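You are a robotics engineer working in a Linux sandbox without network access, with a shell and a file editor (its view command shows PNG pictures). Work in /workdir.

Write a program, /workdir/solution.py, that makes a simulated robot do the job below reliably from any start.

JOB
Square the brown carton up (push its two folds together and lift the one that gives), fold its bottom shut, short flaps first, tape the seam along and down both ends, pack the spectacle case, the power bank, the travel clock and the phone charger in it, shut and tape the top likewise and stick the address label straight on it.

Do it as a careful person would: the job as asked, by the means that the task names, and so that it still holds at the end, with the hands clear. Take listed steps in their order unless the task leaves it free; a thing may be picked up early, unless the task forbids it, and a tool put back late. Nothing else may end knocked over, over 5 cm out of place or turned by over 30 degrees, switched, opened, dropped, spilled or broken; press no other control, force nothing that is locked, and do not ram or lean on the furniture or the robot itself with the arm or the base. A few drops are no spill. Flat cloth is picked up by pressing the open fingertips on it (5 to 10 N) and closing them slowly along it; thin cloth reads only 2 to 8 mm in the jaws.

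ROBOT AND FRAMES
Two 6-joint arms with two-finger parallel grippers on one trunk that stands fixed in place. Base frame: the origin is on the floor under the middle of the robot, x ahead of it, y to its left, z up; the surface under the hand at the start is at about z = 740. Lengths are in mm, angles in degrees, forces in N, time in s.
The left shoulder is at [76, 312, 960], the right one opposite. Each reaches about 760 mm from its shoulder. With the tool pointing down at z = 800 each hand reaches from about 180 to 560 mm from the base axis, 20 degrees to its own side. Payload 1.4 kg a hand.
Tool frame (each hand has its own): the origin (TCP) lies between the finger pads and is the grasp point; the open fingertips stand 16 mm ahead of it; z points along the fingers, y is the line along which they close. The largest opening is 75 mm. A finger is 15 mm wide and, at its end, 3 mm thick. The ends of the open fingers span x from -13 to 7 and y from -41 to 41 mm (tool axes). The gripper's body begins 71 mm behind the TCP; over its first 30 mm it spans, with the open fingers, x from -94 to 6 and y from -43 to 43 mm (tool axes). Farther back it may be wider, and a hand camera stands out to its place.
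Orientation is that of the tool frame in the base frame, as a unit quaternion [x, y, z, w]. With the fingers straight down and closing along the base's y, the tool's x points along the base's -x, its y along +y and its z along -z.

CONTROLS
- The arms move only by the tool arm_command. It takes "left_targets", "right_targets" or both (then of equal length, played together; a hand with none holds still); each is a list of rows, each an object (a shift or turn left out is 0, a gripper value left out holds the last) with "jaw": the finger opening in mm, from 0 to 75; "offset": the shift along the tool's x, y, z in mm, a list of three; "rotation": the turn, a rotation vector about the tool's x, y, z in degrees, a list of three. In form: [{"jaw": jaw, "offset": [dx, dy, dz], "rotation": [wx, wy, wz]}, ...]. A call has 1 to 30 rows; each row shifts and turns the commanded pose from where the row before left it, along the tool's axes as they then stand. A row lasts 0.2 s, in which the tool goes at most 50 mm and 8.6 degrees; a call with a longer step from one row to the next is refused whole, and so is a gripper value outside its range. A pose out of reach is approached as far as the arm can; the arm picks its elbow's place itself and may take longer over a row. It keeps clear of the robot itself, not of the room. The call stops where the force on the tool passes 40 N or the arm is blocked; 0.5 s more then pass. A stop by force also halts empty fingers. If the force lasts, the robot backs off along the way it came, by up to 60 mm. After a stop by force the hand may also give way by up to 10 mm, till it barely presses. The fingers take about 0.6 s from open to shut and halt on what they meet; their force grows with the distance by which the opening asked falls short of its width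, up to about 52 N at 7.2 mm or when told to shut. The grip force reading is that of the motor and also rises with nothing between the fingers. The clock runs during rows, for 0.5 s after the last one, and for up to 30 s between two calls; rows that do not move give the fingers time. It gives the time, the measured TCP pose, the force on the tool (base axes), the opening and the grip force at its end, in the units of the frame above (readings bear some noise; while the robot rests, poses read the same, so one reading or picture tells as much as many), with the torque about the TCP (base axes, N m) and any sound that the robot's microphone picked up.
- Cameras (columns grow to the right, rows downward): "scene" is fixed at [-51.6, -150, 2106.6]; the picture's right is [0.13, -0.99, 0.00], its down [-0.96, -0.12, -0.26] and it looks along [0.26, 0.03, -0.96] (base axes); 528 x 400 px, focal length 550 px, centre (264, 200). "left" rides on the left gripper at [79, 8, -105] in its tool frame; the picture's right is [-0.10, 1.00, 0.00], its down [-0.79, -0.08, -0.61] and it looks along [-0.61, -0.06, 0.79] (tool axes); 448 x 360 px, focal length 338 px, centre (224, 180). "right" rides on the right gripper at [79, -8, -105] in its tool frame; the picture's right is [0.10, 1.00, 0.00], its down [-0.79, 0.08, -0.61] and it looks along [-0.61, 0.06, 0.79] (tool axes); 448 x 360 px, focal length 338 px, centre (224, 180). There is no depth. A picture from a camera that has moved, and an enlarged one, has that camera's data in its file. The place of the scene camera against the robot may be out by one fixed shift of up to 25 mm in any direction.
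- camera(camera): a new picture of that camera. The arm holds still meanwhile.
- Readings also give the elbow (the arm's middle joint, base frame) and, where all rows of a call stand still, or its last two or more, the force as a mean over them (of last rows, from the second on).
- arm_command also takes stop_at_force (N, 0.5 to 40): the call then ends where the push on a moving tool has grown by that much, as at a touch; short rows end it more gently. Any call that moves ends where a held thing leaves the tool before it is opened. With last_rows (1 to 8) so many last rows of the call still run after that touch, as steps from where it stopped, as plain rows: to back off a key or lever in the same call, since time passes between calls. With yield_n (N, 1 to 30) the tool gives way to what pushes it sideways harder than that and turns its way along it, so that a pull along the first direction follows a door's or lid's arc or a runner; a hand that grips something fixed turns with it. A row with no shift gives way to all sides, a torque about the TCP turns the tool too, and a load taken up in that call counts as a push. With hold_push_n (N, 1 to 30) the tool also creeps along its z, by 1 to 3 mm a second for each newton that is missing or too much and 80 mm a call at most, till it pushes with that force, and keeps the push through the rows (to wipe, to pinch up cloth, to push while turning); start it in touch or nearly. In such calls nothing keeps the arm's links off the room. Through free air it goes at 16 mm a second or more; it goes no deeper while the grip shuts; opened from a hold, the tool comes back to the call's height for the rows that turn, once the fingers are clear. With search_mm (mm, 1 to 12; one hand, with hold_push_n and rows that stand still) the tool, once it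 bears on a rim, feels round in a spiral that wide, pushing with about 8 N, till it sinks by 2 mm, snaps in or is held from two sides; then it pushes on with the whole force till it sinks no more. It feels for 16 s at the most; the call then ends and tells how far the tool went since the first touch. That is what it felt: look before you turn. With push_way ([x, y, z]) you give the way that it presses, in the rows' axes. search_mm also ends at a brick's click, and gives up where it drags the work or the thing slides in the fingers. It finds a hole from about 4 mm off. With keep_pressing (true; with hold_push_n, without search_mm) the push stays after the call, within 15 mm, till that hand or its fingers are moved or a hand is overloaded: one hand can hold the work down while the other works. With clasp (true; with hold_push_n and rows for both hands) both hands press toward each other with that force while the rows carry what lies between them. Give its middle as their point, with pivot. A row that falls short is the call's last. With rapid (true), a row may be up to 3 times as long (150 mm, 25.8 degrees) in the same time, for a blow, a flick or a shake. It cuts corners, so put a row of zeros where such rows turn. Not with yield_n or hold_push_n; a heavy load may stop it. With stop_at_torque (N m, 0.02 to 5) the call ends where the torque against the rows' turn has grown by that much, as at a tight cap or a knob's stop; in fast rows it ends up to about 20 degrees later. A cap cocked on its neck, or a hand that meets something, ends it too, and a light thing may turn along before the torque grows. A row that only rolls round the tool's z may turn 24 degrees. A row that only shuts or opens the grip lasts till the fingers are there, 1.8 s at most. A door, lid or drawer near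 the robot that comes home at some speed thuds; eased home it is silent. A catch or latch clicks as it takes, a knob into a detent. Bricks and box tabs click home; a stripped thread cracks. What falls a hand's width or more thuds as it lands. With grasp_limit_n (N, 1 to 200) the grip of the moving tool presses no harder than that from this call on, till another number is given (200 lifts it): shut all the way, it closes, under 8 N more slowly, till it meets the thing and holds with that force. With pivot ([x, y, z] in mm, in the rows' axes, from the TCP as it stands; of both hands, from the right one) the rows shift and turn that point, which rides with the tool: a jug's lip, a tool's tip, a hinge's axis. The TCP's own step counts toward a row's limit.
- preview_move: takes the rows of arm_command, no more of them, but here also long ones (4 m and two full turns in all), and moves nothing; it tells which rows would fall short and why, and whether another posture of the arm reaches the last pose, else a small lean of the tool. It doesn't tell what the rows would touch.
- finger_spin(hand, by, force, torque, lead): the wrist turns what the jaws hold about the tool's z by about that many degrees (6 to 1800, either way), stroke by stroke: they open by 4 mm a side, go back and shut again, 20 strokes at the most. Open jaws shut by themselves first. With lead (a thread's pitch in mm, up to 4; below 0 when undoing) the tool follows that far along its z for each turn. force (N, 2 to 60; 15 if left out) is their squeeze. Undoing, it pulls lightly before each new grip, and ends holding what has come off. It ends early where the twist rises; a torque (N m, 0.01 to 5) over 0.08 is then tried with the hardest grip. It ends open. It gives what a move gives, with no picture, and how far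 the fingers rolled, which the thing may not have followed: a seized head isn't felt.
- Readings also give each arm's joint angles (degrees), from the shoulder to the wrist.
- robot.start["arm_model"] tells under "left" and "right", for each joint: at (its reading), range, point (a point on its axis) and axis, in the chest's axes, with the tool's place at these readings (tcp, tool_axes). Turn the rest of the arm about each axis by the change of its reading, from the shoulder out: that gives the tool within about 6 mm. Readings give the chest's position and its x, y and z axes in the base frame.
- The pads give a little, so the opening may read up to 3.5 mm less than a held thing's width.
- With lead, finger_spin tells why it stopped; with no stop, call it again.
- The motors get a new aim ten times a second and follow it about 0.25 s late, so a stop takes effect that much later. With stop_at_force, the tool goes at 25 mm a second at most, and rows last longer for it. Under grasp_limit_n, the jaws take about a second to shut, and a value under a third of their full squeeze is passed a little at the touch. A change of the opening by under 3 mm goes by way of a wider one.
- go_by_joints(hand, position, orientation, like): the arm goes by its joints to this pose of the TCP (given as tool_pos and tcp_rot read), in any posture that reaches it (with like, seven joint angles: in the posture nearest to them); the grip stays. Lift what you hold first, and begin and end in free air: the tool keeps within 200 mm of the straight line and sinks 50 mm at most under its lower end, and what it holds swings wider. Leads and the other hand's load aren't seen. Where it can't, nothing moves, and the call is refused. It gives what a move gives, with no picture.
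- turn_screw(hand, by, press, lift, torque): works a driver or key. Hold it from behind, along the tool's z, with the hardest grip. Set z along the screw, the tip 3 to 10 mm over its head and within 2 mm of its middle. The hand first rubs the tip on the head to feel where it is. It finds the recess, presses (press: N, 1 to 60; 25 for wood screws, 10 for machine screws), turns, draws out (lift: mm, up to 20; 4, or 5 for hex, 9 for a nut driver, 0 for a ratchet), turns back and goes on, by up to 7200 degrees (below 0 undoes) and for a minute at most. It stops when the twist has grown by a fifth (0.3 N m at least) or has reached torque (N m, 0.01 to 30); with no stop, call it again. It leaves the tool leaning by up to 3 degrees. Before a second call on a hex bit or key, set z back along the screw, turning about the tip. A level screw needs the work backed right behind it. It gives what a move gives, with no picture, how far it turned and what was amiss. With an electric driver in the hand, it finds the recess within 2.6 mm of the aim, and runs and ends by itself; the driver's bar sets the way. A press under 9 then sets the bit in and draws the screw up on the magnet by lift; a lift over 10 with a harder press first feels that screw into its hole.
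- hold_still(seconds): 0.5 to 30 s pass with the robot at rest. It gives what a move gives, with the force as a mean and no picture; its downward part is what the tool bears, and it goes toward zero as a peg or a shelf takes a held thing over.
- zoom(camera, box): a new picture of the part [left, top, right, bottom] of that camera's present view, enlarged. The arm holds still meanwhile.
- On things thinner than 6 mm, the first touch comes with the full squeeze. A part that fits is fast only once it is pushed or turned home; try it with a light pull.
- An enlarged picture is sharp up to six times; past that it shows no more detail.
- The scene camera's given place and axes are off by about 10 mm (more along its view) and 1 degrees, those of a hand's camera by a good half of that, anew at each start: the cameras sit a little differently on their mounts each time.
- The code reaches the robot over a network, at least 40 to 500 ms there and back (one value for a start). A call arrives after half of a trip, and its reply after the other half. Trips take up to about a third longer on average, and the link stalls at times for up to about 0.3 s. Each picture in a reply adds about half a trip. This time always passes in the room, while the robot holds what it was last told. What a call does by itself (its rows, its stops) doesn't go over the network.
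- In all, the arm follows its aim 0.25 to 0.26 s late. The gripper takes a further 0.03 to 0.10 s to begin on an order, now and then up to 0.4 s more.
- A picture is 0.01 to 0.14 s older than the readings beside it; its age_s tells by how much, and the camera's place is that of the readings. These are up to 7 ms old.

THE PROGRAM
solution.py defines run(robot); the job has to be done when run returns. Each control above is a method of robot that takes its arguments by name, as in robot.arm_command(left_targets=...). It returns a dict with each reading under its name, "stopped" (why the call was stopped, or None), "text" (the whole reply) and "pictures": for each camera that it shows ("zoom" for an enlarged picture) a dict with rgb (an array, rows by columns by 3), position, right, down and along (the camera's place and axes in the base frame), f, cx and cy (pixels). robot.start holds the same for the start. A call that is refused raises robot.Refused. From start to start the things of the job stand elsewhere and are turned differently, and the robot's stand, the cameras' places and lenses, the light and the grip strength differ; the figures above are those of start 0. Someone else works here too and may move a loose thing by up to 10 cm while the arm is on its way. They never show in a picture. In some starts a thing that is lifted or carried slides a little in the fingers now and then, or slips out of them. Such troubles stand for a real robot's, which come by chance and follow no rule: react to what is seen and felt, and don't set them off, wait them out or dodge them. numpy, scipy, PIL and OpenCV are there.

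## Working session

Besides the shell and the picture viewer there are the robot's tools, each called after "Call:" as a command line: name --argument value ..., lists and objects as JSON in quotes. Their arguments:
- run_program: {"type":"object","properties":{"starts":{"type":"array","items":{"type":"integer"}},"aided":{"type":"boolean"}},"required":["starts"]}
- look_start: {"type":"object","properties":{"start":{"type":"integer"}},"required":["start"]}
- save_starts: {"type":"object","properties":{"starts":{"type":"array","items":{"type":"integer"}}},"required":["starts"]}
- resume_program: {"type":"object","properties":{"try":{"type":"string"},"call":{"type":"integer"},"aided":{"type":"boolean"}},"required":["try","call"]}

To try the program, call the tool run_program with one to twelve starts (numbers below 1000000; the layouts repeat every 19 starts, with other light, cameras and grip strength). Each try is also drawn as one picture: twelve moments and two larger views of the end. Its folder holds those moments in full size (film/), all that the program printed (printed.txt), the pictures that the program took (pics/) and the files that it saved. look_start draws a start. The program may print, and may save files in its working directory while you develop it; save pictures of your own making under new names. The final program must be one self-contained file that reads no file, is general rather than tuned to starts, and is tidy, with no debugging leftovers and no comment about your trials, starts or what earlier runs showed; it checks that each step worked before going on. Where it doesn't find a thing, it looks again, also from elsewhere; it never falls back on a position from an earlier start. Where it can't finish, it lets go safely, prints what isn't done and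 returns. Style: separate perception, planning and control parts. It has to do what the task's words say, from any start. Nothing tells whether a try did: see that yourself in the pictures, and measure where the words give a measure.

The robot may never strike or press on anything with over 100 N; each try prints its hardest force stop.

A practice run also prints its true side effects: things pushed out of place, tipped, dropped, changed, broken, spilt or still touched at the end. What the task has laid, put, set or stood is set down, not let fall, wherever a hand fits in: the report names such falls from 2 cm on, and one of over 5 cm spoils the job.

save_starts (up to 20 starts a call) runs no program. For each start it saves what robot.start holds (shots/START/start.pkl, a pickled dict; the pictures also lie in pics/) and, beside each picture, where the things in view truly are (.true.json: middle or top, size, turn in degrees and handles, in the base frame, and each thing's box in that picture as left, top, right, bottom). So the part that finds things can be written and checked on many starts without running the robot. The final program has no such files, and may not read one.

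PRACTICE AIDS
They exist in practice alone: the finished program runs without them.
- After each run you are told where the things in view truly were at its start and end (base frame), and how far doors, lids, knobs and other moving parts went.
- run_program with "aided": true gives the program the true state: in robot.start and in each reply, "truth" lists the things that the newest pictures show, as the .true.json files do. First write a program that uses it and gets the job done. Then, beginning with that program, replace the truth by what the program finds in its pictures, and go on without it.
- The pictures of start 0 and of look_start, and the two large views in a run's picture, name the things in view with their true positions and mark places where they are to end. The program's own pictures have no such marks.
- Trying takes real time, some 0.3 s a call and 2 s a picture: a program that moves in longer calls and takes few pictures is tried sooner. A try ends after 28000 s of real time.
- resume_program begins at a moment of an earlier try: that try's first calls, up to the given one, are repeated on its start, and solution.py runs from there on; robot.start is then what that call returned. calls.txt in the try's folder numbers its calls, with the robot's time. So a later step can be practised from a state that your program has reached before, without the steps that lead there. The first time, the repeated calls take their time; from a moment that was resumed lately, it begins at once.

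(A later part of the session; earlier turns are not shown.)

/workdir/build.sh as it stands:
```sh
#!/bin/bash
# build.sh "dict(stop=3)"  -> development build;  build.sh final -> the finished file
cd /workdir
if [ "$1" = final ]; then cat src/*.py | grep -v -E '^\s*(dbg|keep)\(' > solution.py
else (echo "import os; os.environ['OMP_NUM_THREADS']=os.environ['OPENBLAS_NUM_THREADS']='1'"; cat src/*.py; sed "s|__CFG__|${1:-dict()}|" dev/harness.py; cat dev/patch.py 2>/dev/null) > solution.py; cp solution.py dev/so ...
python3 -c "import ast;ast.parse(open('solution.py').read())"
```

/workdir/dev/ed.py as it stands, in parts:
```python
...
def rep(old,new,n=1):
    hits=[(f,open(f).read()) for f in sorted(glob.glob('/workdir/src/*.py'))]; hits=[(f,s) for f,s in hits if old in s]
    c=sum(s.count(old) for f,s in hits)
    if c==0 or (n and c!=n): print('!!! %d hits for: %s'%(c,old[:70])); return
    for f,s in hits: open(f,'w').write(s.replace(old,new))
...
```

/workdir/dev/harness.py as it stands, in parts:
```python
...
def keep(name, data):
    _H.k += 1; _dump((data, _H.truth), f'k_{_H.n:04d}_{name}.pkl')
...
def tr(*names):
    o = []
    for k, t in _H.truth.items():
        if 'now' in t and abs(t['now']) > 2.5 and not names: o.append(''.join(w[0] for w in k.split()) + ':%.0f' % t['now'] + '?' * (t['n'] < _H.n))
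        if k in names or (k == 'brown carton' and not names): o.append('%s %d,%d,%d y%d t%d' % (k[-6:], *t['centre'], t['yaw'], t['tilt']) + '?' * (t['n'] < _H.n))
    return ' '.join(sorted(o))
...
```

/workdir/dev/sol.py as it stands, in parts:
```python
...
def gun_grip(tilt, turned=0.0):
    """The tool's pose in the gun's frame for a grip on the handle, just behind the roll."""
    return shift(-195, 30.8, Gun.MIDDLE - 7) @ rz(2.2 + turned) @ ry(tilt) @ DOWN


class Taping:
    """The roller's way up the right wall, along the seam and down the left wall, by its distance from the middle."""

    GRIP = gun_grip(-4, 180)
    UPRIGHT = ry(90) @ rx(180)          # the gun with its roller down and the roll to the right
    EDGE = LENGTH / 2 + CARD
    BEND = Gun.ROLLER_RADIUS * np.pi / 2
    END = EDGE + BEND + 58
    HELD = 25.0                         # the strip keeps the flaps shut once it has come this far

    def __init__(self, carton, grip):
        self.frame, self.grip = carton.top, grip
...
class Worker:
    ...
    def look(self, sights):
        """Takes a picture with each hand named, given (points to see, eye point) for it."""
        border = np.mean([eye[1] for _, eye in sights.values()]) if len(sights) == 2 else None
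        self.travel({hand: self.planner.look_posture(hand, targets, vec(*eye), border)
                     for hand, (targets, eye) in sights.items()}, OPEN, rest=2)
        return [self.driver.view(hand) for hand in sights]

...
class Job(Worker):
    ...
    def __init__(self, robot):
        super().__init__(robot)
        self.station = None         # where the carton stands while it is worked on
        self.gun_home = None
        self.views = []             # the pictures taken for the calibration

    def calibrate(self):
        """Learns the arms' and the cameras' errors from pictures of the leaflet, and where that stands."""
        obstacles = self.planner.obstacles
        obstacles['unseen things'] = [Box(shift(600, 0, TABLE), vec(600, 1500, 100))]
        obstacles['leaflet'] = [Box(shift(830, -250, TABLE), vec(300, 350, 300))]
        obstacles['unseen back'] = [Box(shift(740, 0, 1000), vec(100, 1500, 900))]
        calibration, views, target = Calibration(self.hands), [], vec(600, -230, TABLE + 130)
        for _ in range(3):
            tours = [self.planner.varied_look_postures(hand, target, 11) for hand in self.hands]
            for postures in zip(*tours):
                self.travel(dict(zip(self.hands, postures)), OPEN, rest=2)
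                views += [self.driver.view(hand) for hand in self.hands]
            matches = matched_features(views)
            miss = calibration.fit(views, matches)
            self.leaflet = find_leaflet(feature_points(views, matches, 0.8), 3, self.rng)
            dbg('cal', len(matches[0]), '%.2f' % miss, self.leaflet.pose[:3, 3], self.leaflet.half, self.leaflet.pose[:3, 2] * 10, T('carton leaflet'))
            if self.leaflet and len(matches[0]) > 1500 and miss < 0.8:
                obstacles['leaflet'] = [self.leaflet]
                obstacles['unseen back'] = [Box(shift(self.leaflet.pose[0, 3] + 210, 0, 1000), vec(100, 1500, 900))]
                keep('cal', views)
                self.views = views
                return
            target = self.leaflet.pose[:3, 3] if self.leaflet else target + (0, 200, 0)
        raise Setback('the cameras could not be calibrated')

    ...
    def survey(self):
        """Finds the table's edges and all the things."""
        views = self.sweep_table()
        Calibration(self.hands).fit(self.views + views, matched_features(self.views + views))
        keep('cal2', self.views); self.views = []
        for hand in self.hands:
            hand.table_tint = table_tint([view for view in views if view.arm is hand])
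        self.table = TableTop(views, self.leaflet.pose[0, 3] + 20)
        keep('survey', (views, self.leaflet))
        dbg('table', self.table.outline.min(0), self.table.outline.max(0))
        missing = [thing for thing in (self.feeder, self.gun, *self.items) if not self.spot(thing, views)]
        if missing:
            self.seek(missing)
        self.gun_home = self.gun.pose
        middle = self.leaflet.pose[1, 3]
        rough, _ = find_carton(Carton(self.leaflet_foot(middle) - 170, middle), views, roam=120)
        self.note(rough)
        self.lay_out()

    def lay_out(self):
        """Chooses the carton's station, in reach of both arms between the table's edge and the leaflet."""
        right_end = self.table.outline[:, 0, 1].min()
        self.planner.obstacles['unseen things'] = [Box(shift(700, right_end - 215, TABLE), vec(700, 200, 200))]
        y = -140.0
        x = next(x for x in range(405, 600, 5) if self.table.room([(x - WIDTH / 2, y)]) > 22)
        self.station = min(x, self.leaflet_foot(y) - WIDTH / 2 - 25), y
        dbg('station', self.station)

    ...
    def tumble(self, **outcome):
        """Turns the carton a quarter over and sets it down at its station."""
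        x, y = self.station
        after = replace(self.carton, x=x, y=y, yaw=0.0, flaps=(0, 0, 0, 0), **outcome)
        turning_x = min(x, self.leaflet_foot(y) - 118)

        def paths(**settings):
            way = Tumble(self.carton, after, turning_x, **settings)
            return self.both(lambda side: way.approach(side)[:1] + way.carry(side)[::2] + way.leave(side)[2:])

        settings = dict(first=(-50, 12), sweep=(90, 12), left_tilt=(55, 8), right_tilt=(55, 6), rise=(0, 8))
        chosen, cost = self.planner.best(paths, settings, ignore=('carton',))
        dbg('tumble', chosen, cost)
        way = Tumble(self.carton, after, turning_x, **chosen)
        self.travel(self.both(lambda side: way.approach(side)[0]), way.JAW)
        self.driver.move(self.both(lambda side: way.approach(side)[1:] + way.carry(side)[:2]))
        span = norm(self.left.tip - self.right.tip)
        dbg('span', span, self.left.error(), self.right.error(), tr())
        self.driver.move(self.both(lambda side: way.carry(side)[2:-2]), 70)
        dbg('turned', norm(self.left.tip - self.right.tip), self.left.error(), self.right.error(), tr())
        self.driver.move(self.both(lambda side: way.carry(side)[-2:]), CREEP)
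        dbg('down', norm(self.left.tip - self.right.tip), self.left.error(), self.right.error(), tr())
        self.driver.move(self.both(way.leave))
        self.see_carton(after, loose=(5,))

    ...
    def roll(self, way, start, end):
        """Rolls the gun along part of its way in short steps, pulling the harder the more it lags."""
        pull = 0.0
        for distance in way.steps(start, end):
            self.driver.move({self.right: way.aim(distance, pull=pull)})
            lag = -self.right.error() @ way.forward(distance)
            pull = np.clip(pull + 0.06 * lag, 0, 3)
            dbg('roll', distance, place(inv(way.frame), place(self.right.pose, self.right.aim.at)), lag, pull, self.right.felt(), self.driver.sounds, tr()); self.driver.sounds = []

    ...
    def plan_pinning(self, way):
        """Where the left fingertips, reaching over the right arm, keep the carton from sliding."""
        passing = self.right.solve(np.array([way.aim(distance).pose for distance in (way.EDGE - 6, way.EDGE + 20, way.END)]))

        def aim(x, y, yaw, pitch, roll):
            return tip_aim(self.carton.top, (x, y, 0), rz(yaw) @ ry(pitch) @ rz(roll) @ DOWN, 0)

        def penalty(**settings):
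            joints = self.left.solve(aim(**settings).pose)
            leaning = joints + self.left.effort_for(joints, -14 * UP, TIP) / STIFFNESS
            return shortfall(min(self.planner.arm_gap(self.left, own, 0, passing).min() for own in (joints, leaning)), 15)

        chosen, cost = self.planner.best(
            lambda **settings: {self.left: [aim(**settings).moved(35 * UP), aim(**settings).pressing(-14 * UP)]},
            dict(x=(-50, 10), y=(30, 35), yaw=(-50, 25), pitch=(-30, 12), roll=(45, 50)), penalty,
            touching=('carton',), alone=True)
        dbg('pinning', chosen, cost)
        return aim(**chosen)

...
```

```bash
cd /workdir && cat src/40_views.py src/45_finding.py
```

```text
# ======================================================================================================
# PERCEPTION
# ======================================================================================================

FINGER_OUTLINE = ((7, 16), (-3, 16), (-15, 0), (-45, -30), (-94, -45), (-94, -60), (7, -60))


def grown(mask, pixels):
    disc = cv2.getStructuringElement(cv2.MORPH_ELLIPSE, (2 * pixels + 1,) * 2)
    return cv2.dilate(mask.astype(np.uint8), disc) > 0


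class View:
    """A hand camera's picture with the camera's true pose and the part of it that the robot hides."""

    def __init__(self, picture, arm, other):
        self.rgb = np.array(picture['rgb'], np.uint8)
        self.focal, self.centre = picture['f'], vec(picture['cx'], picture['cy']) - 0.5
        self.arm, self.mount = arm, arm.mount_in(picture)
        self.joints_less_offsets = arm.joints - arm.offsets
        self.pose = self._kinds = None
        self.locate()
        self.hidden = self._robot_mask(arm, other)

    def locate(self):
        """Works out the camera's pose by the arm's present calibration."""
        self.pose = self.arm.tool(self.joints_less_offsets + self.arm.offsets) @ self.mount @ self.arm.mount_error

    def local(self, points):
        return (points - self.pose[:3, 3]) @ self.pose[:3, :3]

    def pixels(self, points):
        local = self.local(points)
        return self.centre + self.focal * local[..., :2] / np.maximum(local[..., 2:], 15)

    def bearings(self, pixels):
        flat = (np.asarray(pixels, float) - self.centre) / self.focal
        return unit(np.concatenate([flat, np.ones_like(flat[..., :1])], axis=-1))

    def at_height(self, pixels, z):
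        rays = self.bearings(pixels) @ self.pose[:3, :3].T
        return self.pose[:3, 3] + rays * (z - self.pose[2, 3]) / np.minimum(rays[..., 2:], -0.05)

    def shows(self, points):
        """Which points lie in the part of the picture that the robot leaves free."""
        free = sampled((~self.hidden).astype(np.uint8), self.pixels(points).reshape(1, -1, 2))
        return (free.reshape(points.shape[:-1]) > 0) & (self.local(points)[..., 2] > 50)

    def coloured(self, colours):
        """The mask of the pixels that have one of the named colours."""
        if self._kinds is None:
            tint = tints(cv2.GaussianBlur(self.rgb.astype(np.float32), (0, 0), 0.9)) - self.arm.table_tint
            nearest = np.argmin([(tint[..., 0] - a) ** 2 + (tint[..., 1] - b) ** 2 for a, b in COLOURS.values()], axis=0)
            neutral = np.abs(tint[..., :2] - COLOURS['white']).max(axis=-1) < 0.17
            self._kinds = np.where(neutral & (tint[..., 2] < -0.62), len(COLOURS), nearest).astype(np.uint8)
        return np.isin([*COLOURS, 'black'], colours)[self._kinds]

    def covered(self, solids):
        """The mask of the pixels on which convex solids, each given by its corners, are seen."""
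        mask = np.zeros(self.rgb.shape[:2], np.uint8)
        for corners in solids:
            if self.local(corners)[:, 2].max() > 15:
                cv2.fillConvexPoly(mask, cv2.convexHull(np.round(self.pixels(corners)).astype(np.int32)), 1)
        return mask > 0

    def _robot_mask(self, arm, other):
        solids = [place(arm.pose, [(x, sign * (arm.width / 2 + out * (8 - 0.3 * z)), z)
                                   for x, z in FINGER_OUTLINE for out in (0, 1)]) for sign in (-1, 1)]
        solids.append(Box(arm.pose @ shift(-44, 0, -69), vec(50, 48, 11)).corners())
        ball = unit(np.vstack([CUBE, np.eye(3), -np.eye(3)]))
        solids += [centre + 1.25 * radius * ball for centre, radius in zip(*other.spheres(other.joints))]
        deck = ROBOT_BODY[0]
        pixels = np.indices(self.rgb.shape[1::-1]).T[2::4, 2::4]
        on_deck = deck.distance(self.at_height(pixels, deck.pose[2, 3])) < 0
        return grown(self.covered(solids) | on_deck.repeat(4, axis=0).repeat(4, axis=1), 5)


def matched_features(views):
    """Features seen in two views: the numbers of the views and the bearings in each."""
    sift = cv2.SIFT_create(700, contrastThreshold=0.015, enable_precise_upscale=True)
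    found = {}
    for number, view in enumerate(views):
        free = (~grown(view.hidden, 18)).astype(np.uint8)
        keys, codes = sift.detectAndCompute(cv2.cvtColor(view.rgb, cv2.COLOR_RGB2GRAY), free)
        if len(keys) >= 15:
            found[number] = view.bearings([key.pt for key in keys]), np.sqrt(codes / codes.sum(1, keepdims=True))
    matches = [np.zeros((0, 8))]
    for i, j in combinations(found, 2):
        unlike = 1 - found[i][1] @ found[j][1].T
        best_two = np.partition(unlike, 1, axis=1)
        distinct = best_two[:, 0] < 0.56 * best_two[:, 1]
        a, b = found[i][0][distinct], found[j][0][unlike.argmin(axis=1)[distinct]]
        if len(np.unique(b, axis=0)) < 15:
            continue
        _, fitting = cv2.findEssentialMat(a[:, :2] / a[:, 2:], b[:, :2] / b[:, 2:], np.eye(3), cv2.RANSAC,
                                          0.995, 1.2 / views[i].focal, 200)
        if fitting is not None and fitting.sum() >= 15:
            matches.append(np.column_stack([np.full((len(a), 2), (i, j)), a, b])[fitting[:, 0] > 0])
    matches = np.vstack(matches)
    return matches[:, 0].astype(int), matches[:, 1].astype(int), matches[:, 2:5], matches[:, 5:]


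def sight_lines(views, matches):
    """For each match: the first camera's place, the way to the second, and the two rays."""
    i, j, a, b = matches
    poses = np.array([view.pose for view in views])
    return (poses[i, :3, 3], poses[j, :3, 3] - poses[i, :3, 3],
            np.einsum('nij,nj->ni', poses[i, :3, :3], a), np.einsum('nij,nj->ni', poses[j, :3, :3], b))


def misses(views, matches):
    """By how many pixels the two rays of each match pass one another."""
    _, between, u, v = sight_lines(views, matches)
    across_u, across_v = np.cross(between, u), np.cross(between, v)
    spread = np.sqrt((across_u ** 2 + across_v ** 2).sum(axis=1) + 1e-6)
    return views[0].focal * (across_u * v).sum(axis=1) / spread


def feature_points(views, matches, tolerance):
    """The places of the features whose rays meet within so many pixels and at a useful angle."""
    origin, between, u, v = sight_lines(views, matches)
    across = np.cross(u, v)
    size = (across ** 2).sum(axis=1) + 1e-9
    reach = (np.cross(between, v) * across).sum(axis=1) / size
    good = (size > 0.06) & (reach > 100) & (reach < 1000) & (np.abs(misses(views, matches)) < tolerance)
    return (origin + u * reach[:, None])[good]


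class Calibration:
    """Finds each arm's joint offsets, camera mount and base shift from features seen in many postures."""

    SPREAD = vec(0.4, 0.5, 0.5, 2, 2, 2, 4, 4, 7, 0.5, 0.5, 0.5, 3, 3, 3)

    def __init__(self, arms):
        self.arms = arms
        # The readings are taken as about right with the tool straight down in the middle of its range.
        self.middles = [joints_for(arm.side, shift(400, 200 * arm.side, 800) @ DOWN) for arm in arms]
        self.sags = [sag(arm.side, middle) for arm, middle in zip(arms, self.middles)]

    def _misses(self, values, views, matches):
        for arm, own, middle, sagged in zip(self.arms, values.reshape(len(self.arms), -1), self.middles, self.sags):
            arm.offsets, arm.mount_error = own[:6], shift(*own[6:9]) @ spin(own[9:12])
            read, true = link_frames(arm.side, [middle, middle + own[:6] + sagged])[-1][:, :3, 3]
            arm.base = shift(*(own[12:] + read - true))
        for view in views:
            view.locate()
        return misses(views, matches)

    def fit(self, views, matches):
        """Sets the arms and the views to the best values; returns the median miss in pixels."""
        spread = np.tile(self.SPREAD, len(self.arms))
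        best = robust_fit(lambda values: (self._misses(values, views, matches), 0.4), 0 * spread, spread,
                          (25, 10, 4, 2, 1, 0.7, 0.7, 0.7))
        dbg('values', best)
        return np.median(np.abs(self._misses(best, views, matches)))


def find_leaflet(points, tolerance, rng):
    """The printed board that stands behind the work, as a box through the feature points on it."""
    points = points[(points[:, 2] > TABLE + 20) & (points[:, 2] < TABLE + 400) & (points[:, 0] > 300)]
    if len(points) < 30:
        return None
    design = np.column_stack([np.ones(len(points)), points[:, 1:]])
    trials = [np.linalg.lstsq(design[rows], points[rows, 0], rcond=None)[0]
              for rows in rng.integers(len(points), size=(200, 3))]
    on = max((np.abs(design @ plane - points[:, 0]) < tolerance for plane in trials), key=np.sum)
    plane = np.linalg.lstsq(design[on], points[on, 0], rcond=None)[0]
    pose = facing(points[on].mean(axis=0), vec(-1, *plane[1:]), (0, 0, 1))
    low, high = np.percentile(place(inv(pose), points[on]), (0.2, 99.8), axis=0)
    low[0] = (TABLE - pose[2, 3]) / pose[2, 0]
    return Box(pose @ shift(*(low + high)[:2] / 2), vec(*(high - low)[:2] / 2 + (15, 45), 2))


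# Colours as (log red/green, log blue/green) less those of the table top, which takes out each camera's cast.
COLOURS = {'table': (0, 0), 'shade': (0.035, -0.07), 'grey': (-0.05, 0.07), 'white': (-0.11, 0.2),
           'card': (0.105, -0.125), 'orange': (0.25, -0.55), 'red': (0.95, 0.02), 'wine': (0.62, 0.3),
           'blue': (-0.55, 0.62), 'green': (-0.55, -0.18), 'dark wood': (0.38, 0.05)}


def tints(rgb):
    """Log red/green, log blue/green and log brightness."""
    logs = np.log(np.asarray(rgb, np.float32) + 4)
    return np.stack([logs[..., 0] - logs[..., 1], logs[..., 2] - logs[..., 1], logs[..., 1]], axis=-1)


def sampled(image, pixels):
    return cv2.remap(image, *np.moveaxis(pixels.astype(np.float32), -1, 0), cv2.INTER_LINEAR)


def table_grid(step=10):
    return np.stack(np.meshgrid(np.arange(100, 800, step), np.arange(-950, 550, step), TABLE, indexing='ij'),
                    axis=-1)[:, :, 0]


def table_tint(views):
    """The colour of the table top in one camera's views: that of the brighter part of what lies at its height."""
    grid = table_grid()[20:45, 30:115]
    seen = np.vstack([tints(sampled(view.rgb, view.pixels(grid)))[view.shows(grid)] for view in views])
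    warm = seen[seen[:, 0] - seen[:, 1] > np.percentile(seen[:, 0] - seen[:, 1], 20)]
    return np.median(warm[warm[:, 2] > np.percentile(warm[:, 2], 75)], axis=0)


def filled(mask):
    """The mask with each of its patches made convex."""
    solid = np.zeros(mask.shape, np.uint8)
    for contour in cv2.findContours(mask.astype(np.uint8), cv2.RETR_EXTERNAL, cv2.CHAIN_APPROX_SIMPLE)[0]:
        cv2.fillConvexPoly(solid, cv2.convexHull(contour), 1)
    return solid > 0


class Silhouette:
    """The part of a view that has certain colours, with points along its edge and their outward normals."""

    COARSE = 4

    def __init__(self, view, colours, behind=()):
        self.view = view
        self.hidden = view.hidden | grown(view.covered(behind), 4)
        mask = view.coloured(colours) & ~self.hidden
        mask = ~grown(~grown(~grown(~mask, 1), 3), 2)
        self.mask = mask if 'card' in colours else filled(mask)
        votes = (2.0 * self.mask - 1) * ~self.hidden
        self.votes = cv2.resize(votes, None, fx=1 / self.COARSE, fy=1 / self.COARSE, interpolation=cv2.INTER_AREA)
        self.points, self.normals = self._edge(grown(mask, 2) & ~grown(self.hidden, 4))

    def _edge(self, usable):
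        usable[:4] = usable[-4:] = usable[:, :4] = usable[:, -4:] = False
        rows, columns = np.nonzero(self.mask & grown(~self.mask, 1) & usable)
        rows, columns = rows[(rows + columns // 2) % 2 == 0], columns[(rows + columns // 2) % 2 == 0]
        slopes = np.gradient(cv2.GaussianBlur(self.mask.astype(np.float32), (0, 0), 2.5))
        normals = -unit(np.column_stack([slopes[1][rows, columns], slopes[0][rows, columns]]))
        points = np.column_stack([columns, rows]).astype(float)
        if len(points):
            steps = np.arange(-3.5, 4, 0.5)
            across = sampled(self.view.rgb.astype(np.float32), points[:, None] + steps[:, None] * normals[:, None])
            change = norm(across[:, 2:] - across[:, :-2], axis=2) ** 4 + 1e-6
            points += normals * (change @ steps[1:-1] / change.sum(axis=1))[:, None]
        return points, normals

    def blobs(self, height, area):
        """Where, at a height, the patches lie that are not much smaller or larger than an area."""
        _, _, stats, centres = cv2.connectedComponentsWithStats(self.mask.astype(np.uint8))
        places = self.view.at_height(centres[1:], height)
        sizes = stats[1:, cv2.CC_STAT_AREA] * (self.view.local(places)[:, 2] / self.view.focal) ** 2
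        return places[(sizes > 0.25 * area) & (sizes < 2.5 * area), :2]

    def overlap(self, solids):
        """The area of the solids' picture that has the colours, less that which has not."""
        canvas = np.zeros(self.votes.shape, np.uint8)
        for corners in solids:
            pixels = (self.view.pixels(corners) + 0.5) / self.COARSE - 0.5
            cv2.fillConvexPoly(canvas, cv2.convexHull(np.round(16 * pixels).astype(np.int32)), 1, shift=4)
        return self.votes[canvas > 0].sum()

    def offsets(self, solids):
        """How far each edge point lies outside the solids' outline in mm, and whether it faces the same way."""
        offsets, alike = np.full(len(self.points), np.inf), np.zeros(len(self.points), bool)
        for corners in solids:
            pixels = self.view.pixels(corners)
            hull = pixels[cv2.convexHull(pixels.astype(np.float32), returnPoints=False)[:, 0]]
            normals = unit((np.roll(hull, -1, axis=0) - hull) @ [[0, -1], [1, 0]])
            outside = self.points @ normals.T - (hull * normals).sum(axis=1)
            own = outside.max(axis=1)
            alike = np.where(own < offsets, (normals[outside.argmax(axis=1)] * self.normals).sum(axis=1) > 0.8, alike)
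            offsets = np.minimum(offsets, own)
        return offsets * norm(self.view.local(solids[0].mean(axis=0))) / self.view.focal, alike

    def tally(self, solids):
        """Counts of pixels: coloured and all within the solids' picture, then the same in a band round it."""
        inside = self.view.covered(solids)
        band = grown(inside, 9) & ~grown(inside, 2)
        return [(part & ~self.hidden & kind).sum() for part in (inside, band) for kind in (self.mask, True)]


def match_quality(silhouettes, solids):
    """1 where the solids just cover the coloured patches, 0 or less where they have nothing to do with them."""
    coloured, inside, spilt, band = np.sum([silhouette.tally(solids) for silhouette in silhouettes], axis=0)
    return coloured / (inside + 100) - spilt / (band + 20)


def fit_outline(silhouettes, solids_for, start, spread, scales=(8, 5, 3, 2, 1.5, 1.5)):
    """The values, near a start, for which the outline of the solids lies on the silhouettes' edges."""
    def residuals(values):
        solids = solids_for(values)
        offsets, alike = map(np.concatenate, zip(*[silhouette.offsets(solids) for silhouette in silhouettes]))
        return offsets, 0.1 * alike
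    return robust_fit(residuals, vec(*start), vec(*spread), scales)


def find_thing(thing, views, behind=(), where=None):
    """The pose of a thing and how well it matches. `where` tells the places at which it may be."""
    silhouettes = [Silhouette(view, thing.colours, behind) for view in views]
    main = thing.parts[0]
    spots = np.vstack([silhouette.blobs(TABLE + main[:, 2].mean(), np.ptp(main, axis=0)[:2].prod())
                       for silhouette in silhouettes])
    spots = [spot for number, spot in enumerate(spots)
             if (where is None or where(spot)) and not (norm(spots[:number] - spot, axis=1) < 8).any()]

    def pose_for(values):
        return on_table(*values) @ shift(*-main.mean(axis=0)[:2])

    def solids_for(values):
        return thing.solids(pose_for(values))

    best = None, 0.0
    for spot in spots:
        seeing = [one for one in silhouettes if one.view.shows(solids_for((*spot, 0))[0]).mean() > 0.25]
        if seeing:
            start = max(((*spot, yaw) for yaw in range(-thing.symmetry // 2, thing.symmetry // 2, 10)),
                        key=lambda values: sum(one.overlap(solids_for(values)) for one in seeing))
            for quarter in (0, 90)[:1 + (thing.size[0] < 1.3 * thing.size[1] and thing.symmetry > 90)]:
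                values = fit_outline(seeing, solids_for, start + vec(0, 0, quarter), (30, 30, 30))
                quality = match_quality(seeing, solids_for(values))
                if quality > best[1]:
                    best = pose_for(values), quality
    return best


def find_carton(expected, views, loose=(), roam=60):
    """The carton near where it is expected, and how well it matches. `loose` gives the spread of further values:
    the angle between its walls, then those of its flaps."""
    silhouettes = [Silhouette(view, ('card', 'tape')) for view in views]
    start = vec(expected.x, expected.y, expected.yaw, expected.corner, *expected.flaps)

    def carton_for(values):
        x, y, yaw, corner, *flaps = np.r_[values, start[len(values):]]
        return replace(expected, x=x, y=y, yaw=yaw, corner=corner, flaps=tuple(flaps))

    shape = carton_for((0, 0, 0)).solids()

    def mismatch(values):
        solids = [place(shift(*values[:2]) @ rz(values[2]), corners) for corners in shape]
        return -sum(silhouette.overlap(solids) for silhouette in silhouettes)

    rough, _ = descend(mismatch, start[:3], vec(roam, roam, roam / 5), 250, np.random.default_rng(0))
    results = []
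    for first in (start[:3], rough):
        values = fit_outline(silhouettes, lambda values: carton_for(values).solids(),
                             np.r_[first, start[3:3 + len(loose)]], (30, 30, 10, *loose), (14, 10, 7, 5, 3, 2, 1.5, 1.5))
        results.append((carton_for(values), match_quality(silhouettes, carton_for(values).solids())))
    return max(results, key=lambda result: result[1])


class TableTop:
    """Where the table top is, as a convex outline round the places at which it was seen."""

    def __init__(self, views, back):
        grid = table_grid()
        votes = sum((sampled(view.coloured(('table', 'shade')).astype(np.float32), view.pixels(grid)) - 0.6)
                    * view.shows(grid) for view in views)
        seen = grown(~grown(votes <= 0, 3), 3) & (grid[..., 0] < back)
        self.outline = cv2.convexHull(grid[seen][:, :2].astype(np.float32))
        self.back = back

    def room(self, points):
        """How far the outermost of some points is inside the table's edge."""
        return min(cv2.pointPolygonTest(self.outline, (float(x), float(y)), True) for x, y, *_ in points)

    def may_hold(self, spot):
        return self.room([(min(spot[0], self.back - 100), spot[1])]) > -25 and spot[0] < self.back + 150
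```

```bash
cd /workdir && cat dev/harness.py dev/dryrun.py dev/ed.py dev/lg.sh dev/exp.sh dev/vc.py dev/vw.py dev/mont.py; ls; ls runs 2>/dev/null | tail -5
```

```text
# ---- development harness (not part of the final file) ----
import os, pickle, time, sys, traceback, hashlib, json, io
np.set_printoptions(precision=1, suppress=True, linewidth=200)
cv2.setNumThreads(1)
CFG = __CFG__
class _H: n = 0; truth = {}; log = None; last = None; t0 = time.time(); k = 0
def _f(a): return '%.1f' % a if isinstance(a, (float, np.floating)) else '{' + ' '.join(f'{k}={_f(v)}' for k, v in a.items()) + '}' if isinstance(a, dict) else str(a)
def dbg(*a): print('#', _H.n, *map(_f, a), file=_H.log, flush=True)
class _P(pickle.Pickler):
    def persistent_id(s, o):
        if isinstance(o, _Spy): return '@robot'
        if isinstance(o, type) and globals().get(o.__name__) is o and o.__module__ == __name__: return o.__name__
class _U(pickle.Unpickler):
    def persistent_load(s, k): return getattr(_H, 'spy', None) if k == '@robot' else globals()[k]
def _dump(o, f):
    with open(f, 'wb') as g: _P(g).dump(o)
def _load(f): return _U(open(f, 'rb')).load()
def keep(name, data):
    _H.k += 1; _dump((data, _H.truth), f'k_{_H.n:04d}_{name}.pkl')
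def _key(r): return hashlib.md5(repr([round(r['clock'], 0) * 0, r['left_joint angles'], r['right_joint angles']]).encode()).hexdigest()[:12]
def T(name): return _H.truth.get(name)
def tr(*names):
    o = []
    for k, t in _H.truth.items():
        if 'now' in t and abs(t['now']) > 2.5 and not names: o.append(''.join(w[0] for w in k.split()) + ':%.0f' % t['now'] + '?' * (t['n'] < _H.n))
        if k in names or (k == 'brown carton' and not names): o.append('%s %d,%d,%d y%d t%d' % (k[-6:], *t['centre'], t['yaw'], t['tilt']) + '?' * (t['n'] < _H.n))
    return ' '.join(sorted(o))
def vs_truth(th, pose):
    t = T(th.name) or T('red ' + th.name)
    if pose is None: return 'none'
    p = place(pose, (-141.5, 51, 0) if 'gun' in th.name else (0, 0, 0))[:2]; o = '%.0f,%.0f/%.0f' % (*p, heading(pose))
    return o + (' err %.1f,%.1f/%.1f' % (*(p - t['centre'][:2]), wrap(heading(pose) - t['yaw'] - 90 * ('gun' not in th.name), th.symmetry)) if t else '')
def carton_vs_truth(c):
    o = '%.0f,%.0f/%.1f c%.1f f%s' % (c.x, c.y, c.yaw, c.corner, np.round(c.flaps).astype(int)); t = T('brown carton')
    if not t: return o
    e = min((c.wall(k)[0][:3, 3] - t['centre'] for k in (0, 1)), key=norm)
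    return o + ' err %s | %s' % (e, tr())
class _Spy:
    def __init__(s, r): s._r = r; s.start = r.start; s.Refused = r.Refused; s._see(r.start)
    def _see(s, r):
        for t in r.get('truth') or []: _H.truth[t['name'].replace('brown carton ', '')] = dict(t, n=_H.n)
        if 'left_tool_pos' in r: _H.last = r
    def __getattr__(s, name):
        def call(**kw):
            try: r = getattr(s._r, name)(**kw)
            except s.Refused as e: dbg('REFUSED', name, e); raise
            _H.n += 1; s._see(r)
            ex = ' | '.join(l for l in r['text'].split('\n') if not l.startswith(('left_', 'right_', 'chest', 'clock', 'left joints', 'right joints', 'stops so far')))
            if name not in ('camera', 'zoom', 'preview_move'): print(_H.n, name[:3], ' '.join(f"{h[0]}{np.round(r[h+'_tool_pos']).astype(int).tolist()} w{r[h+'_width']:.0f}".replace(', ', ',') for h in ('left', 'right') if h + '_targets' in kw or kw.get('hand') == h), tr(), '!! ' + ex if ex else '', file=_H.log, flush=True)
            return r
        return call
def run(robot):
    _H.log = open('log.txt', 'w'); _H.spy = spy = _Spy(robot); first = 0
    if robot.start['clock'] > 0:
        f = CFG.get('state') or f'/workdir/states/{_key(robot.start)}.pkl'
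        job, first, _H.n, _H.truth = _load(f); spy._see(robot.start); job.driver._take(robot.start)
    else: job = Job(spy)
    if 'patch' in globals(): patch(job)
    for k, (name, step) in list(enumerate(job.steps()))[first:CFG.get('stop')]:
        dbg('STEP', k, name)
        try: job.attempt(step) if CFG.get('retry') else step()
        except Exception as e:
            dbg(traceback.format_exc()); print('FAIL', k, name, _H.n, repr(e)[:200]); break
        job.driver.wait(0.5)
        _dump((job, k + 1, _H.n, _H.truth), f'/workdir/states/{_key(_H.last)}.pkl'); _dump((job, k + 1, _H.n, _H.truth), f'state_{k + 1}.pkl')
        print(f'{k + 1}@{_H.n}', end=' '); dbg('DONE', k, 'clock', _H.last['clock'], 'real', time.time() - _H.t0, 'cpu', time.process_time())
    print('real', round(time.time() - _H.t0), 'cpu', round(time.process_time()))
def explain(P, paths, ignore=(), touching=(), alone=False):
    o = []; J = {}; W = {}
    for arm, aims in paths.items():
        J[arm] = q = arm.solve(np.array([a.pose for a in aims])); W[arm] = w = max(arm.width if a.jaw is None else a.jaw for a in aims)
        l = q + arm.effort_for(q, [a.force for a in aims], aims[0].at) / STIFFNESS
        for tag, z in (('', q), ('*', l)):
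            m = np.minimum(z - arm.offsets - JOINT_RANGE[0], JOINT_RANGE[1] - z + arm.offsets); i, j = np.unravel_index(m.argmin(), m.shape)
            if m.min() < 5 and (not tag or np.abs(l - q)[i].max() > 1): o.append(f'{arm.name[0]}{i}{tag}J{j + 1}={z[i, j]:.0f}')
        for n in P.obstacles:
            if n in ignore: continue
            g = P.room_gap(arm, l if n == 'robot' else q, w, set(P.obstacles) - {n}, touching)
            if g.min() < 7:
                c, r = arm.spheres(q[g.argmin()], w); s = np.abs(np.min([b.distance(c) - r for b in P.obstacles[n]], 0) - g.min()).argmin()
                o.append(f'{arm.name[0]}{g.argmin()}s{s}:{n[-7:]}={g.min():.0f}')
    if not alone:
        a = next(iter(paths)); b = P.other(a); g = P.arm_gap(a, J[a], W[a], J.get(b), W.get(b))
        if g.min() < 8: o.append(f'arms{g.argmin()}={g.min():.0f}')
    return ' '.join(o)
class _C(float): pass
_best = Planner.best
def _best2(P, paths_for, settings, penalty=None, **k):
    ch, c = _best(P, paths_for, settings, penalty, **k); c = _C(c); c.why = explain(P, paths_for(**ch), **k) + (' pen%.1f' % penalty(**ch) if penalty else ''); return ch, c
Planner.best = _best2
_f0 = _f
def _f(a): return '%.1f %s' % (a, a.why) if isinstance(a, _C) else _f0(a)
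# dryrun.py [-v] layouts : kinematic run with perfect perception
import sys; sys.path.insert(0,'/workdir/dev')
from vw import *
V='-v' in sys.argv
def truth(st):
    T={}
    for f in glob.glob(f'/workdir/shots/{st}/pics/*.true.json')+glob.glob(f'/workdir/shots/{st}/*.true.json'):
        d=json.load(open(f))
        for t in (d if isinstance(d,list) else d['things']): T[t['name']]=t
    return T
class R:
    Refused=KeyError
def dry(st):
    T=truth(st); r=R(); r.start=pickle.load(open(f'/workdir/shots/{st}/start.pkl','rb')); job=Job(r); d=job.driver; P=job.planner; out=[]; cur=['']
    def note(*a): out.append(f'{cur[0]}:'+' '.join(map(sol._f,a)))
    def dbg(*a):
        if len(a)>2 and isinstance(a[-2],dict) and (V or a[-1]>4): note(*a)
        if a[0]=='shift plan' and (V or a[2].min()>4): note(*a)
    sol.dbg=dbg; sol.keep=lambda *a:0
    worst={}
    def play(tracks,rest=0):
        for aims in zip(*tracks.values()):
            for h,a in zip(tracks,aims):
                h.command=h.command_for(a); h.read=h.goal-sag(h.side,h.goal,h.effort)
                if a.jaw is not None: h.width=h.jaw=a.jaw
            for h in tracks:
                o=P.other(h); q=h.goal+h.effort/STIFFNESS
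                for k,v in (('lim',min(h.margin(q),h.margin(h.goal))),('arm',min(P.arm_gap(h,q,None,o.goal+o.effort/STIFFNESS),P.arm_gap(h,h.goal))),('body',P.room_gap(h,q,None,set(P.obstacles)-{'robot'}))):
                    if v<0: worst[cur[0],h.name[0],k]=min(worst.get((cur[0],h.name[0],k),0),v)
    d.play=play; d.get_in_step=lambda h:0; d.wait=lambda s:0; d.view=lambda h:None; d.settle=lambda *a,**k:0
    def grip(h,o): h.width=o or want[0]; h.aim=replace(h.aim,jaw=None); want[0]=0; return h.width
    d.grip=grip; want=[0]
    def spot(th,*a,**k): want[0]=(th.width-1.5)*(th is not job.feeder); job.note(th); return True
    job.spot=spot
    sol.find_carton=lambda e,*a,**k:(e,1)
    if 'patch_dry' in globals(): patch_dry(job)
    c=T['brown carton inside']; yaw=c['yaw']+90; F=on_table(*c['top'][:2],yaw)@shift(45,0); job.note(Carton(*place(F,(0,-75,0))[:2],yaw))
    for th in job.items+[job.feeder]:
        t=T.get(th.name) or dict(centre=(230,330),yaw=0); th.pose=on_table(*t['centre'][:2],t['yaw']+90); job.note(th)
    t=T.get('red tape gun'); job.gun.pose=(on_table(*t['centre'][:2],t['yaw']) if t else F@shift(38,-398)@rz(5))@shift(141.5,-51); job.note(job.gun); job.gun_home=job.gun.pose
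    l=T['carton leaflet']['centre']; job.leaflet=Box(facing((l[0]-18,l[1],883),(-cos(21),0,sin(21)),(0,0,1)),vec(168,235,2))
    job.table=TableTop.__new__(TableTop); job.table.outline=np.array([[(x,y)] for x,y in ((l[0]-400,l[1]-540),(l[0],l[1]-540),(l[0],l[1]+580),(l[0]-400,l[1]+580))],np.float32)
    P.obstacles['leaflet']=[job.leaflet]; P.obstacles['unseen back']=[Box(shift(job.leaflet.pose[0,3]+210,0,1000),vec(100,1500,900))]
    job.lay_out(); t0=time.process_time()
    for k,(name,step) in list(enumerate(job.steps()))[2:]:
        cur[0]=k
        try: step()
        except Setback as e:
            note('FAIL',e,[f.name for f in traceback.extract_tb(e.__traceback__)][1:],traceback.extract_tb(e.__traceback__)[1].lineno); break
    print(f'== {st} flat {F[0,3]:.0f},{F[1,3]:.0f}/{yaw:.0f} st {job.station[0]:.0f} cpu {time.process_time()-t0:.0f}',' '.join(f'{a}{b}-{c}{v:.0f}' for (a,b,c),v in worst.items()))
    for o in out: print('   ',o[:190])
if os.path.exists('/workdir/dev/drypatch.py'): exec(open('/workdir/dev/drypatch.py').read())
for st in [a for a in sys.argv[1:] if a[0]!='-']: dry(int(st))
import glob,sys
def rep(old,new,n=1):
    hits=[(f,open(f).read()) for f in sorted(glob.glob('/workdir/src/*.py'))]; hits=[(f,s) for f,s in hits if old in s]
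    c=sum(s.count(old) for f,s in hits)
    if c==0 or (n and c!=n): print('!!! %d hits for: %s'%(c,old[:70])); return
    for f,s in hits: open(f,'w').write(s.replace(old,new))
def fn(name,new):
    """replace a whole def/class (found by its first words) by new text"""
    import re
    for f in sorted(glob.glob('/workdir/src/*.py')):
        L=open(f).read().split('\n')
        for i,l in enumerate(L):
            if re.match(r'\s*(def|class) '+re.escape(name)+r'\b',l):
                ind=len(l)-len(l.lstrip()); j=i+1
                while j<len(L) and (not L[j].strip() or len(L[j])-len(L[j].lstrip())>ind): j+=1
                while not L[j-1].strip(): j-=1
                open(f,'w').write('\n'.join(L[:i]+(new.strip('\n').split('\n') if new else [])+L[j+(0 if new else 1+(ind==0)):])); return
    print('!!! no',name)
#!/bin/bash
# lg.sh [run number] [pattern]: debug lines of all starts of a run
cd /workdir; R=${1:-$(ls runs | tail -1 | cut -d_ -f1)}
for d in $(ls -d runs/${R}_start* | sort -t t -k3 -n); do echo "== $d"; grep -E "${2:-!!|^# |Error|Setback}" $d/log.txt | grep -v -E 'STEP|DONE|Traceback' | cut -c1-${3:-200}; done
#!/bin/bash
# exp.sh "cfg" < patch : one-off development build with a patch
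cd /workdir; ./build.sh "$1"; cat >> solution.py
# vc.py k_file... : carton fits
import sys; sys.path.insert(0,'/workdir/dev')
from vw import *
ims=[]
for f in sys.argv[1:]:
    (exp,views,loose,found),truth=load(f); sol._H.truth=truth
    for v in views: v._kinds=None
    found,q=find_carton(exp,views,loose); print(f[-36:],round(q,2),carton_vs_truth(found))
    for v in views:
        s=Silhouette(v,('card','tape')); im=edge(v.rgb,v.covered(found.solids()),(0,255,255))
        for p in s.points: im[int(round(p[1])),int(round(p[0]))]=(255,0,0)
        ims.append(im)
sheet(ims,min(len(ims),4),1 if len(ims)<=2 else 0.8)
import sys; sys.path.insert(0,'/workdir/dev')
from sol import *
import sol, glob
from sol import _load as load
def sheet(ims,cols,sc=1,name='a'):
    ims=[cv2.resize(i,None,fx=sc,fy=sc,interpolation=cv2.INTER_AREA) for i in ims]; ims+=[ims[0]*0]*(-len(ims)%cols)
    cv2.imwrite(f'/workdir/v/{name}.png',np.vstack([np.hstack(ims[i:i+cols]) for i in range(0,len(ims),cols)])[...,::-1])
def edge(im,mask,col):
    im=np.ascontiguousarray(im).copy(); cv2.drawContours(im,cv2.findContours(mask.astype(np.uint8),cv2.RETR_LIST,cv2.CHAIN_APPROX_NONE)[0],-1,col,1); return im
#!/usr/bin/env python3
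"""mont.py out cols scale files..."""
import sys,cv2,numpy as np,os
out,cols,sc=sys.argv[1],int(sys.argv[2]),float(sys.argv[3])
ims=[]
for f in sys.argv[4:]:
    im=cv2.imread(f)
    if im is None: continue
    im=cv2.resize(im,None,fx=sc,fy=sc,interpolation=cv2.INTER_AREA if sc<1 else cv2.INTER_CUBIC)
    cv2.putText(im,os.path.basename(f)[:-4],(3,14),0,.5,(0,255,255),1); ims.append(im)
H=max(i.shape[0] for i in ims);W=max(i.shape[1] for i in ims)
rows=(len(ims)+cols-1)//cols
M=np.zeros((rows*H,cols*W,3),np.uint8)
for k,i in enumerate(ims): M[k//cols*H:k//cols*H+i.shape[0],k%cols*W:k%cols*W+i.shape[1]]=i
cv2.imwrite('/workdir/v/'+out+'.png',M); print(M.shape)
build.sh
dev
pics
runs
shots
solution.py
src
start0
states
v
056_start12
056_start5
056_start9
057_start0
057_start9
```

```bash
cd /workdir; ls dev; cat dev/patch.py 2>/dev/null; cat dev/drypatch.py 2>/dev/null
```

```text
__pycache__
acc.py
acc2.py
acc3.py
cal.py
cal2.py
cal3.py
cal4.py
cal5.py
cal6.py
dry.py
dryrun.py
ed.py
exp.sh
geo.py
gun.py
harness.py
k0.py
kin.py
lab.py
lg.sh
mont.py
pic.py
show.sh
sol.py
t.py
vc.py
vw.py
```

```bash
cd /workdir && cat > /tmp/e.py <<'EOF'
import sys; sys.path.insert(0,'/workdir/dev')
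from ed import *
rep("border = np.mean([eye[1] for _, eye in sights.values()]) if len(sights) == 2 else None",
    "border = np.clip(np.mean([eye[1] for _, eye in sights.values()]), -215, 215) if len(sights) == 2 else None")
rep("first=(-50, 12), sweep=(90, 12)","first=(-50, 18), sweep=(90, 20)")
rep("GRIP = gun_grip(-4, 180)","GRIP = gun_grip(4, 180)")
rep("        keep('cal2', self.views); self.views = []\n","        self.views = []\n")
rep("                keep('cal', views)\n","")
rep(", self.driver.sounds, tr()); self.driver.sounds = []",", self.driver.sounds[-3:], len(self.driver.sounds), tr())")
rep("dict(x=(-50, 10), y=(30, 35), yaw=(-50, 25), pitch=(-30, 12), roll=(45, 50))","dict(x=(-55, 8), y=(30, 35), yaw=(-55, 25), pitch=(-30, 12), roll=(20, 50))")
rep("        y = -140.0\n","        y = -110.0\n")
EOF
python3 /tmp/e.py; ./build.sh "dict(stop=10)"; (python3 dev/dryrun.py 9 0 > /tmp/d1.txt 2>&1 &) ; sleep 1; echo ok
```

```text
ok
```

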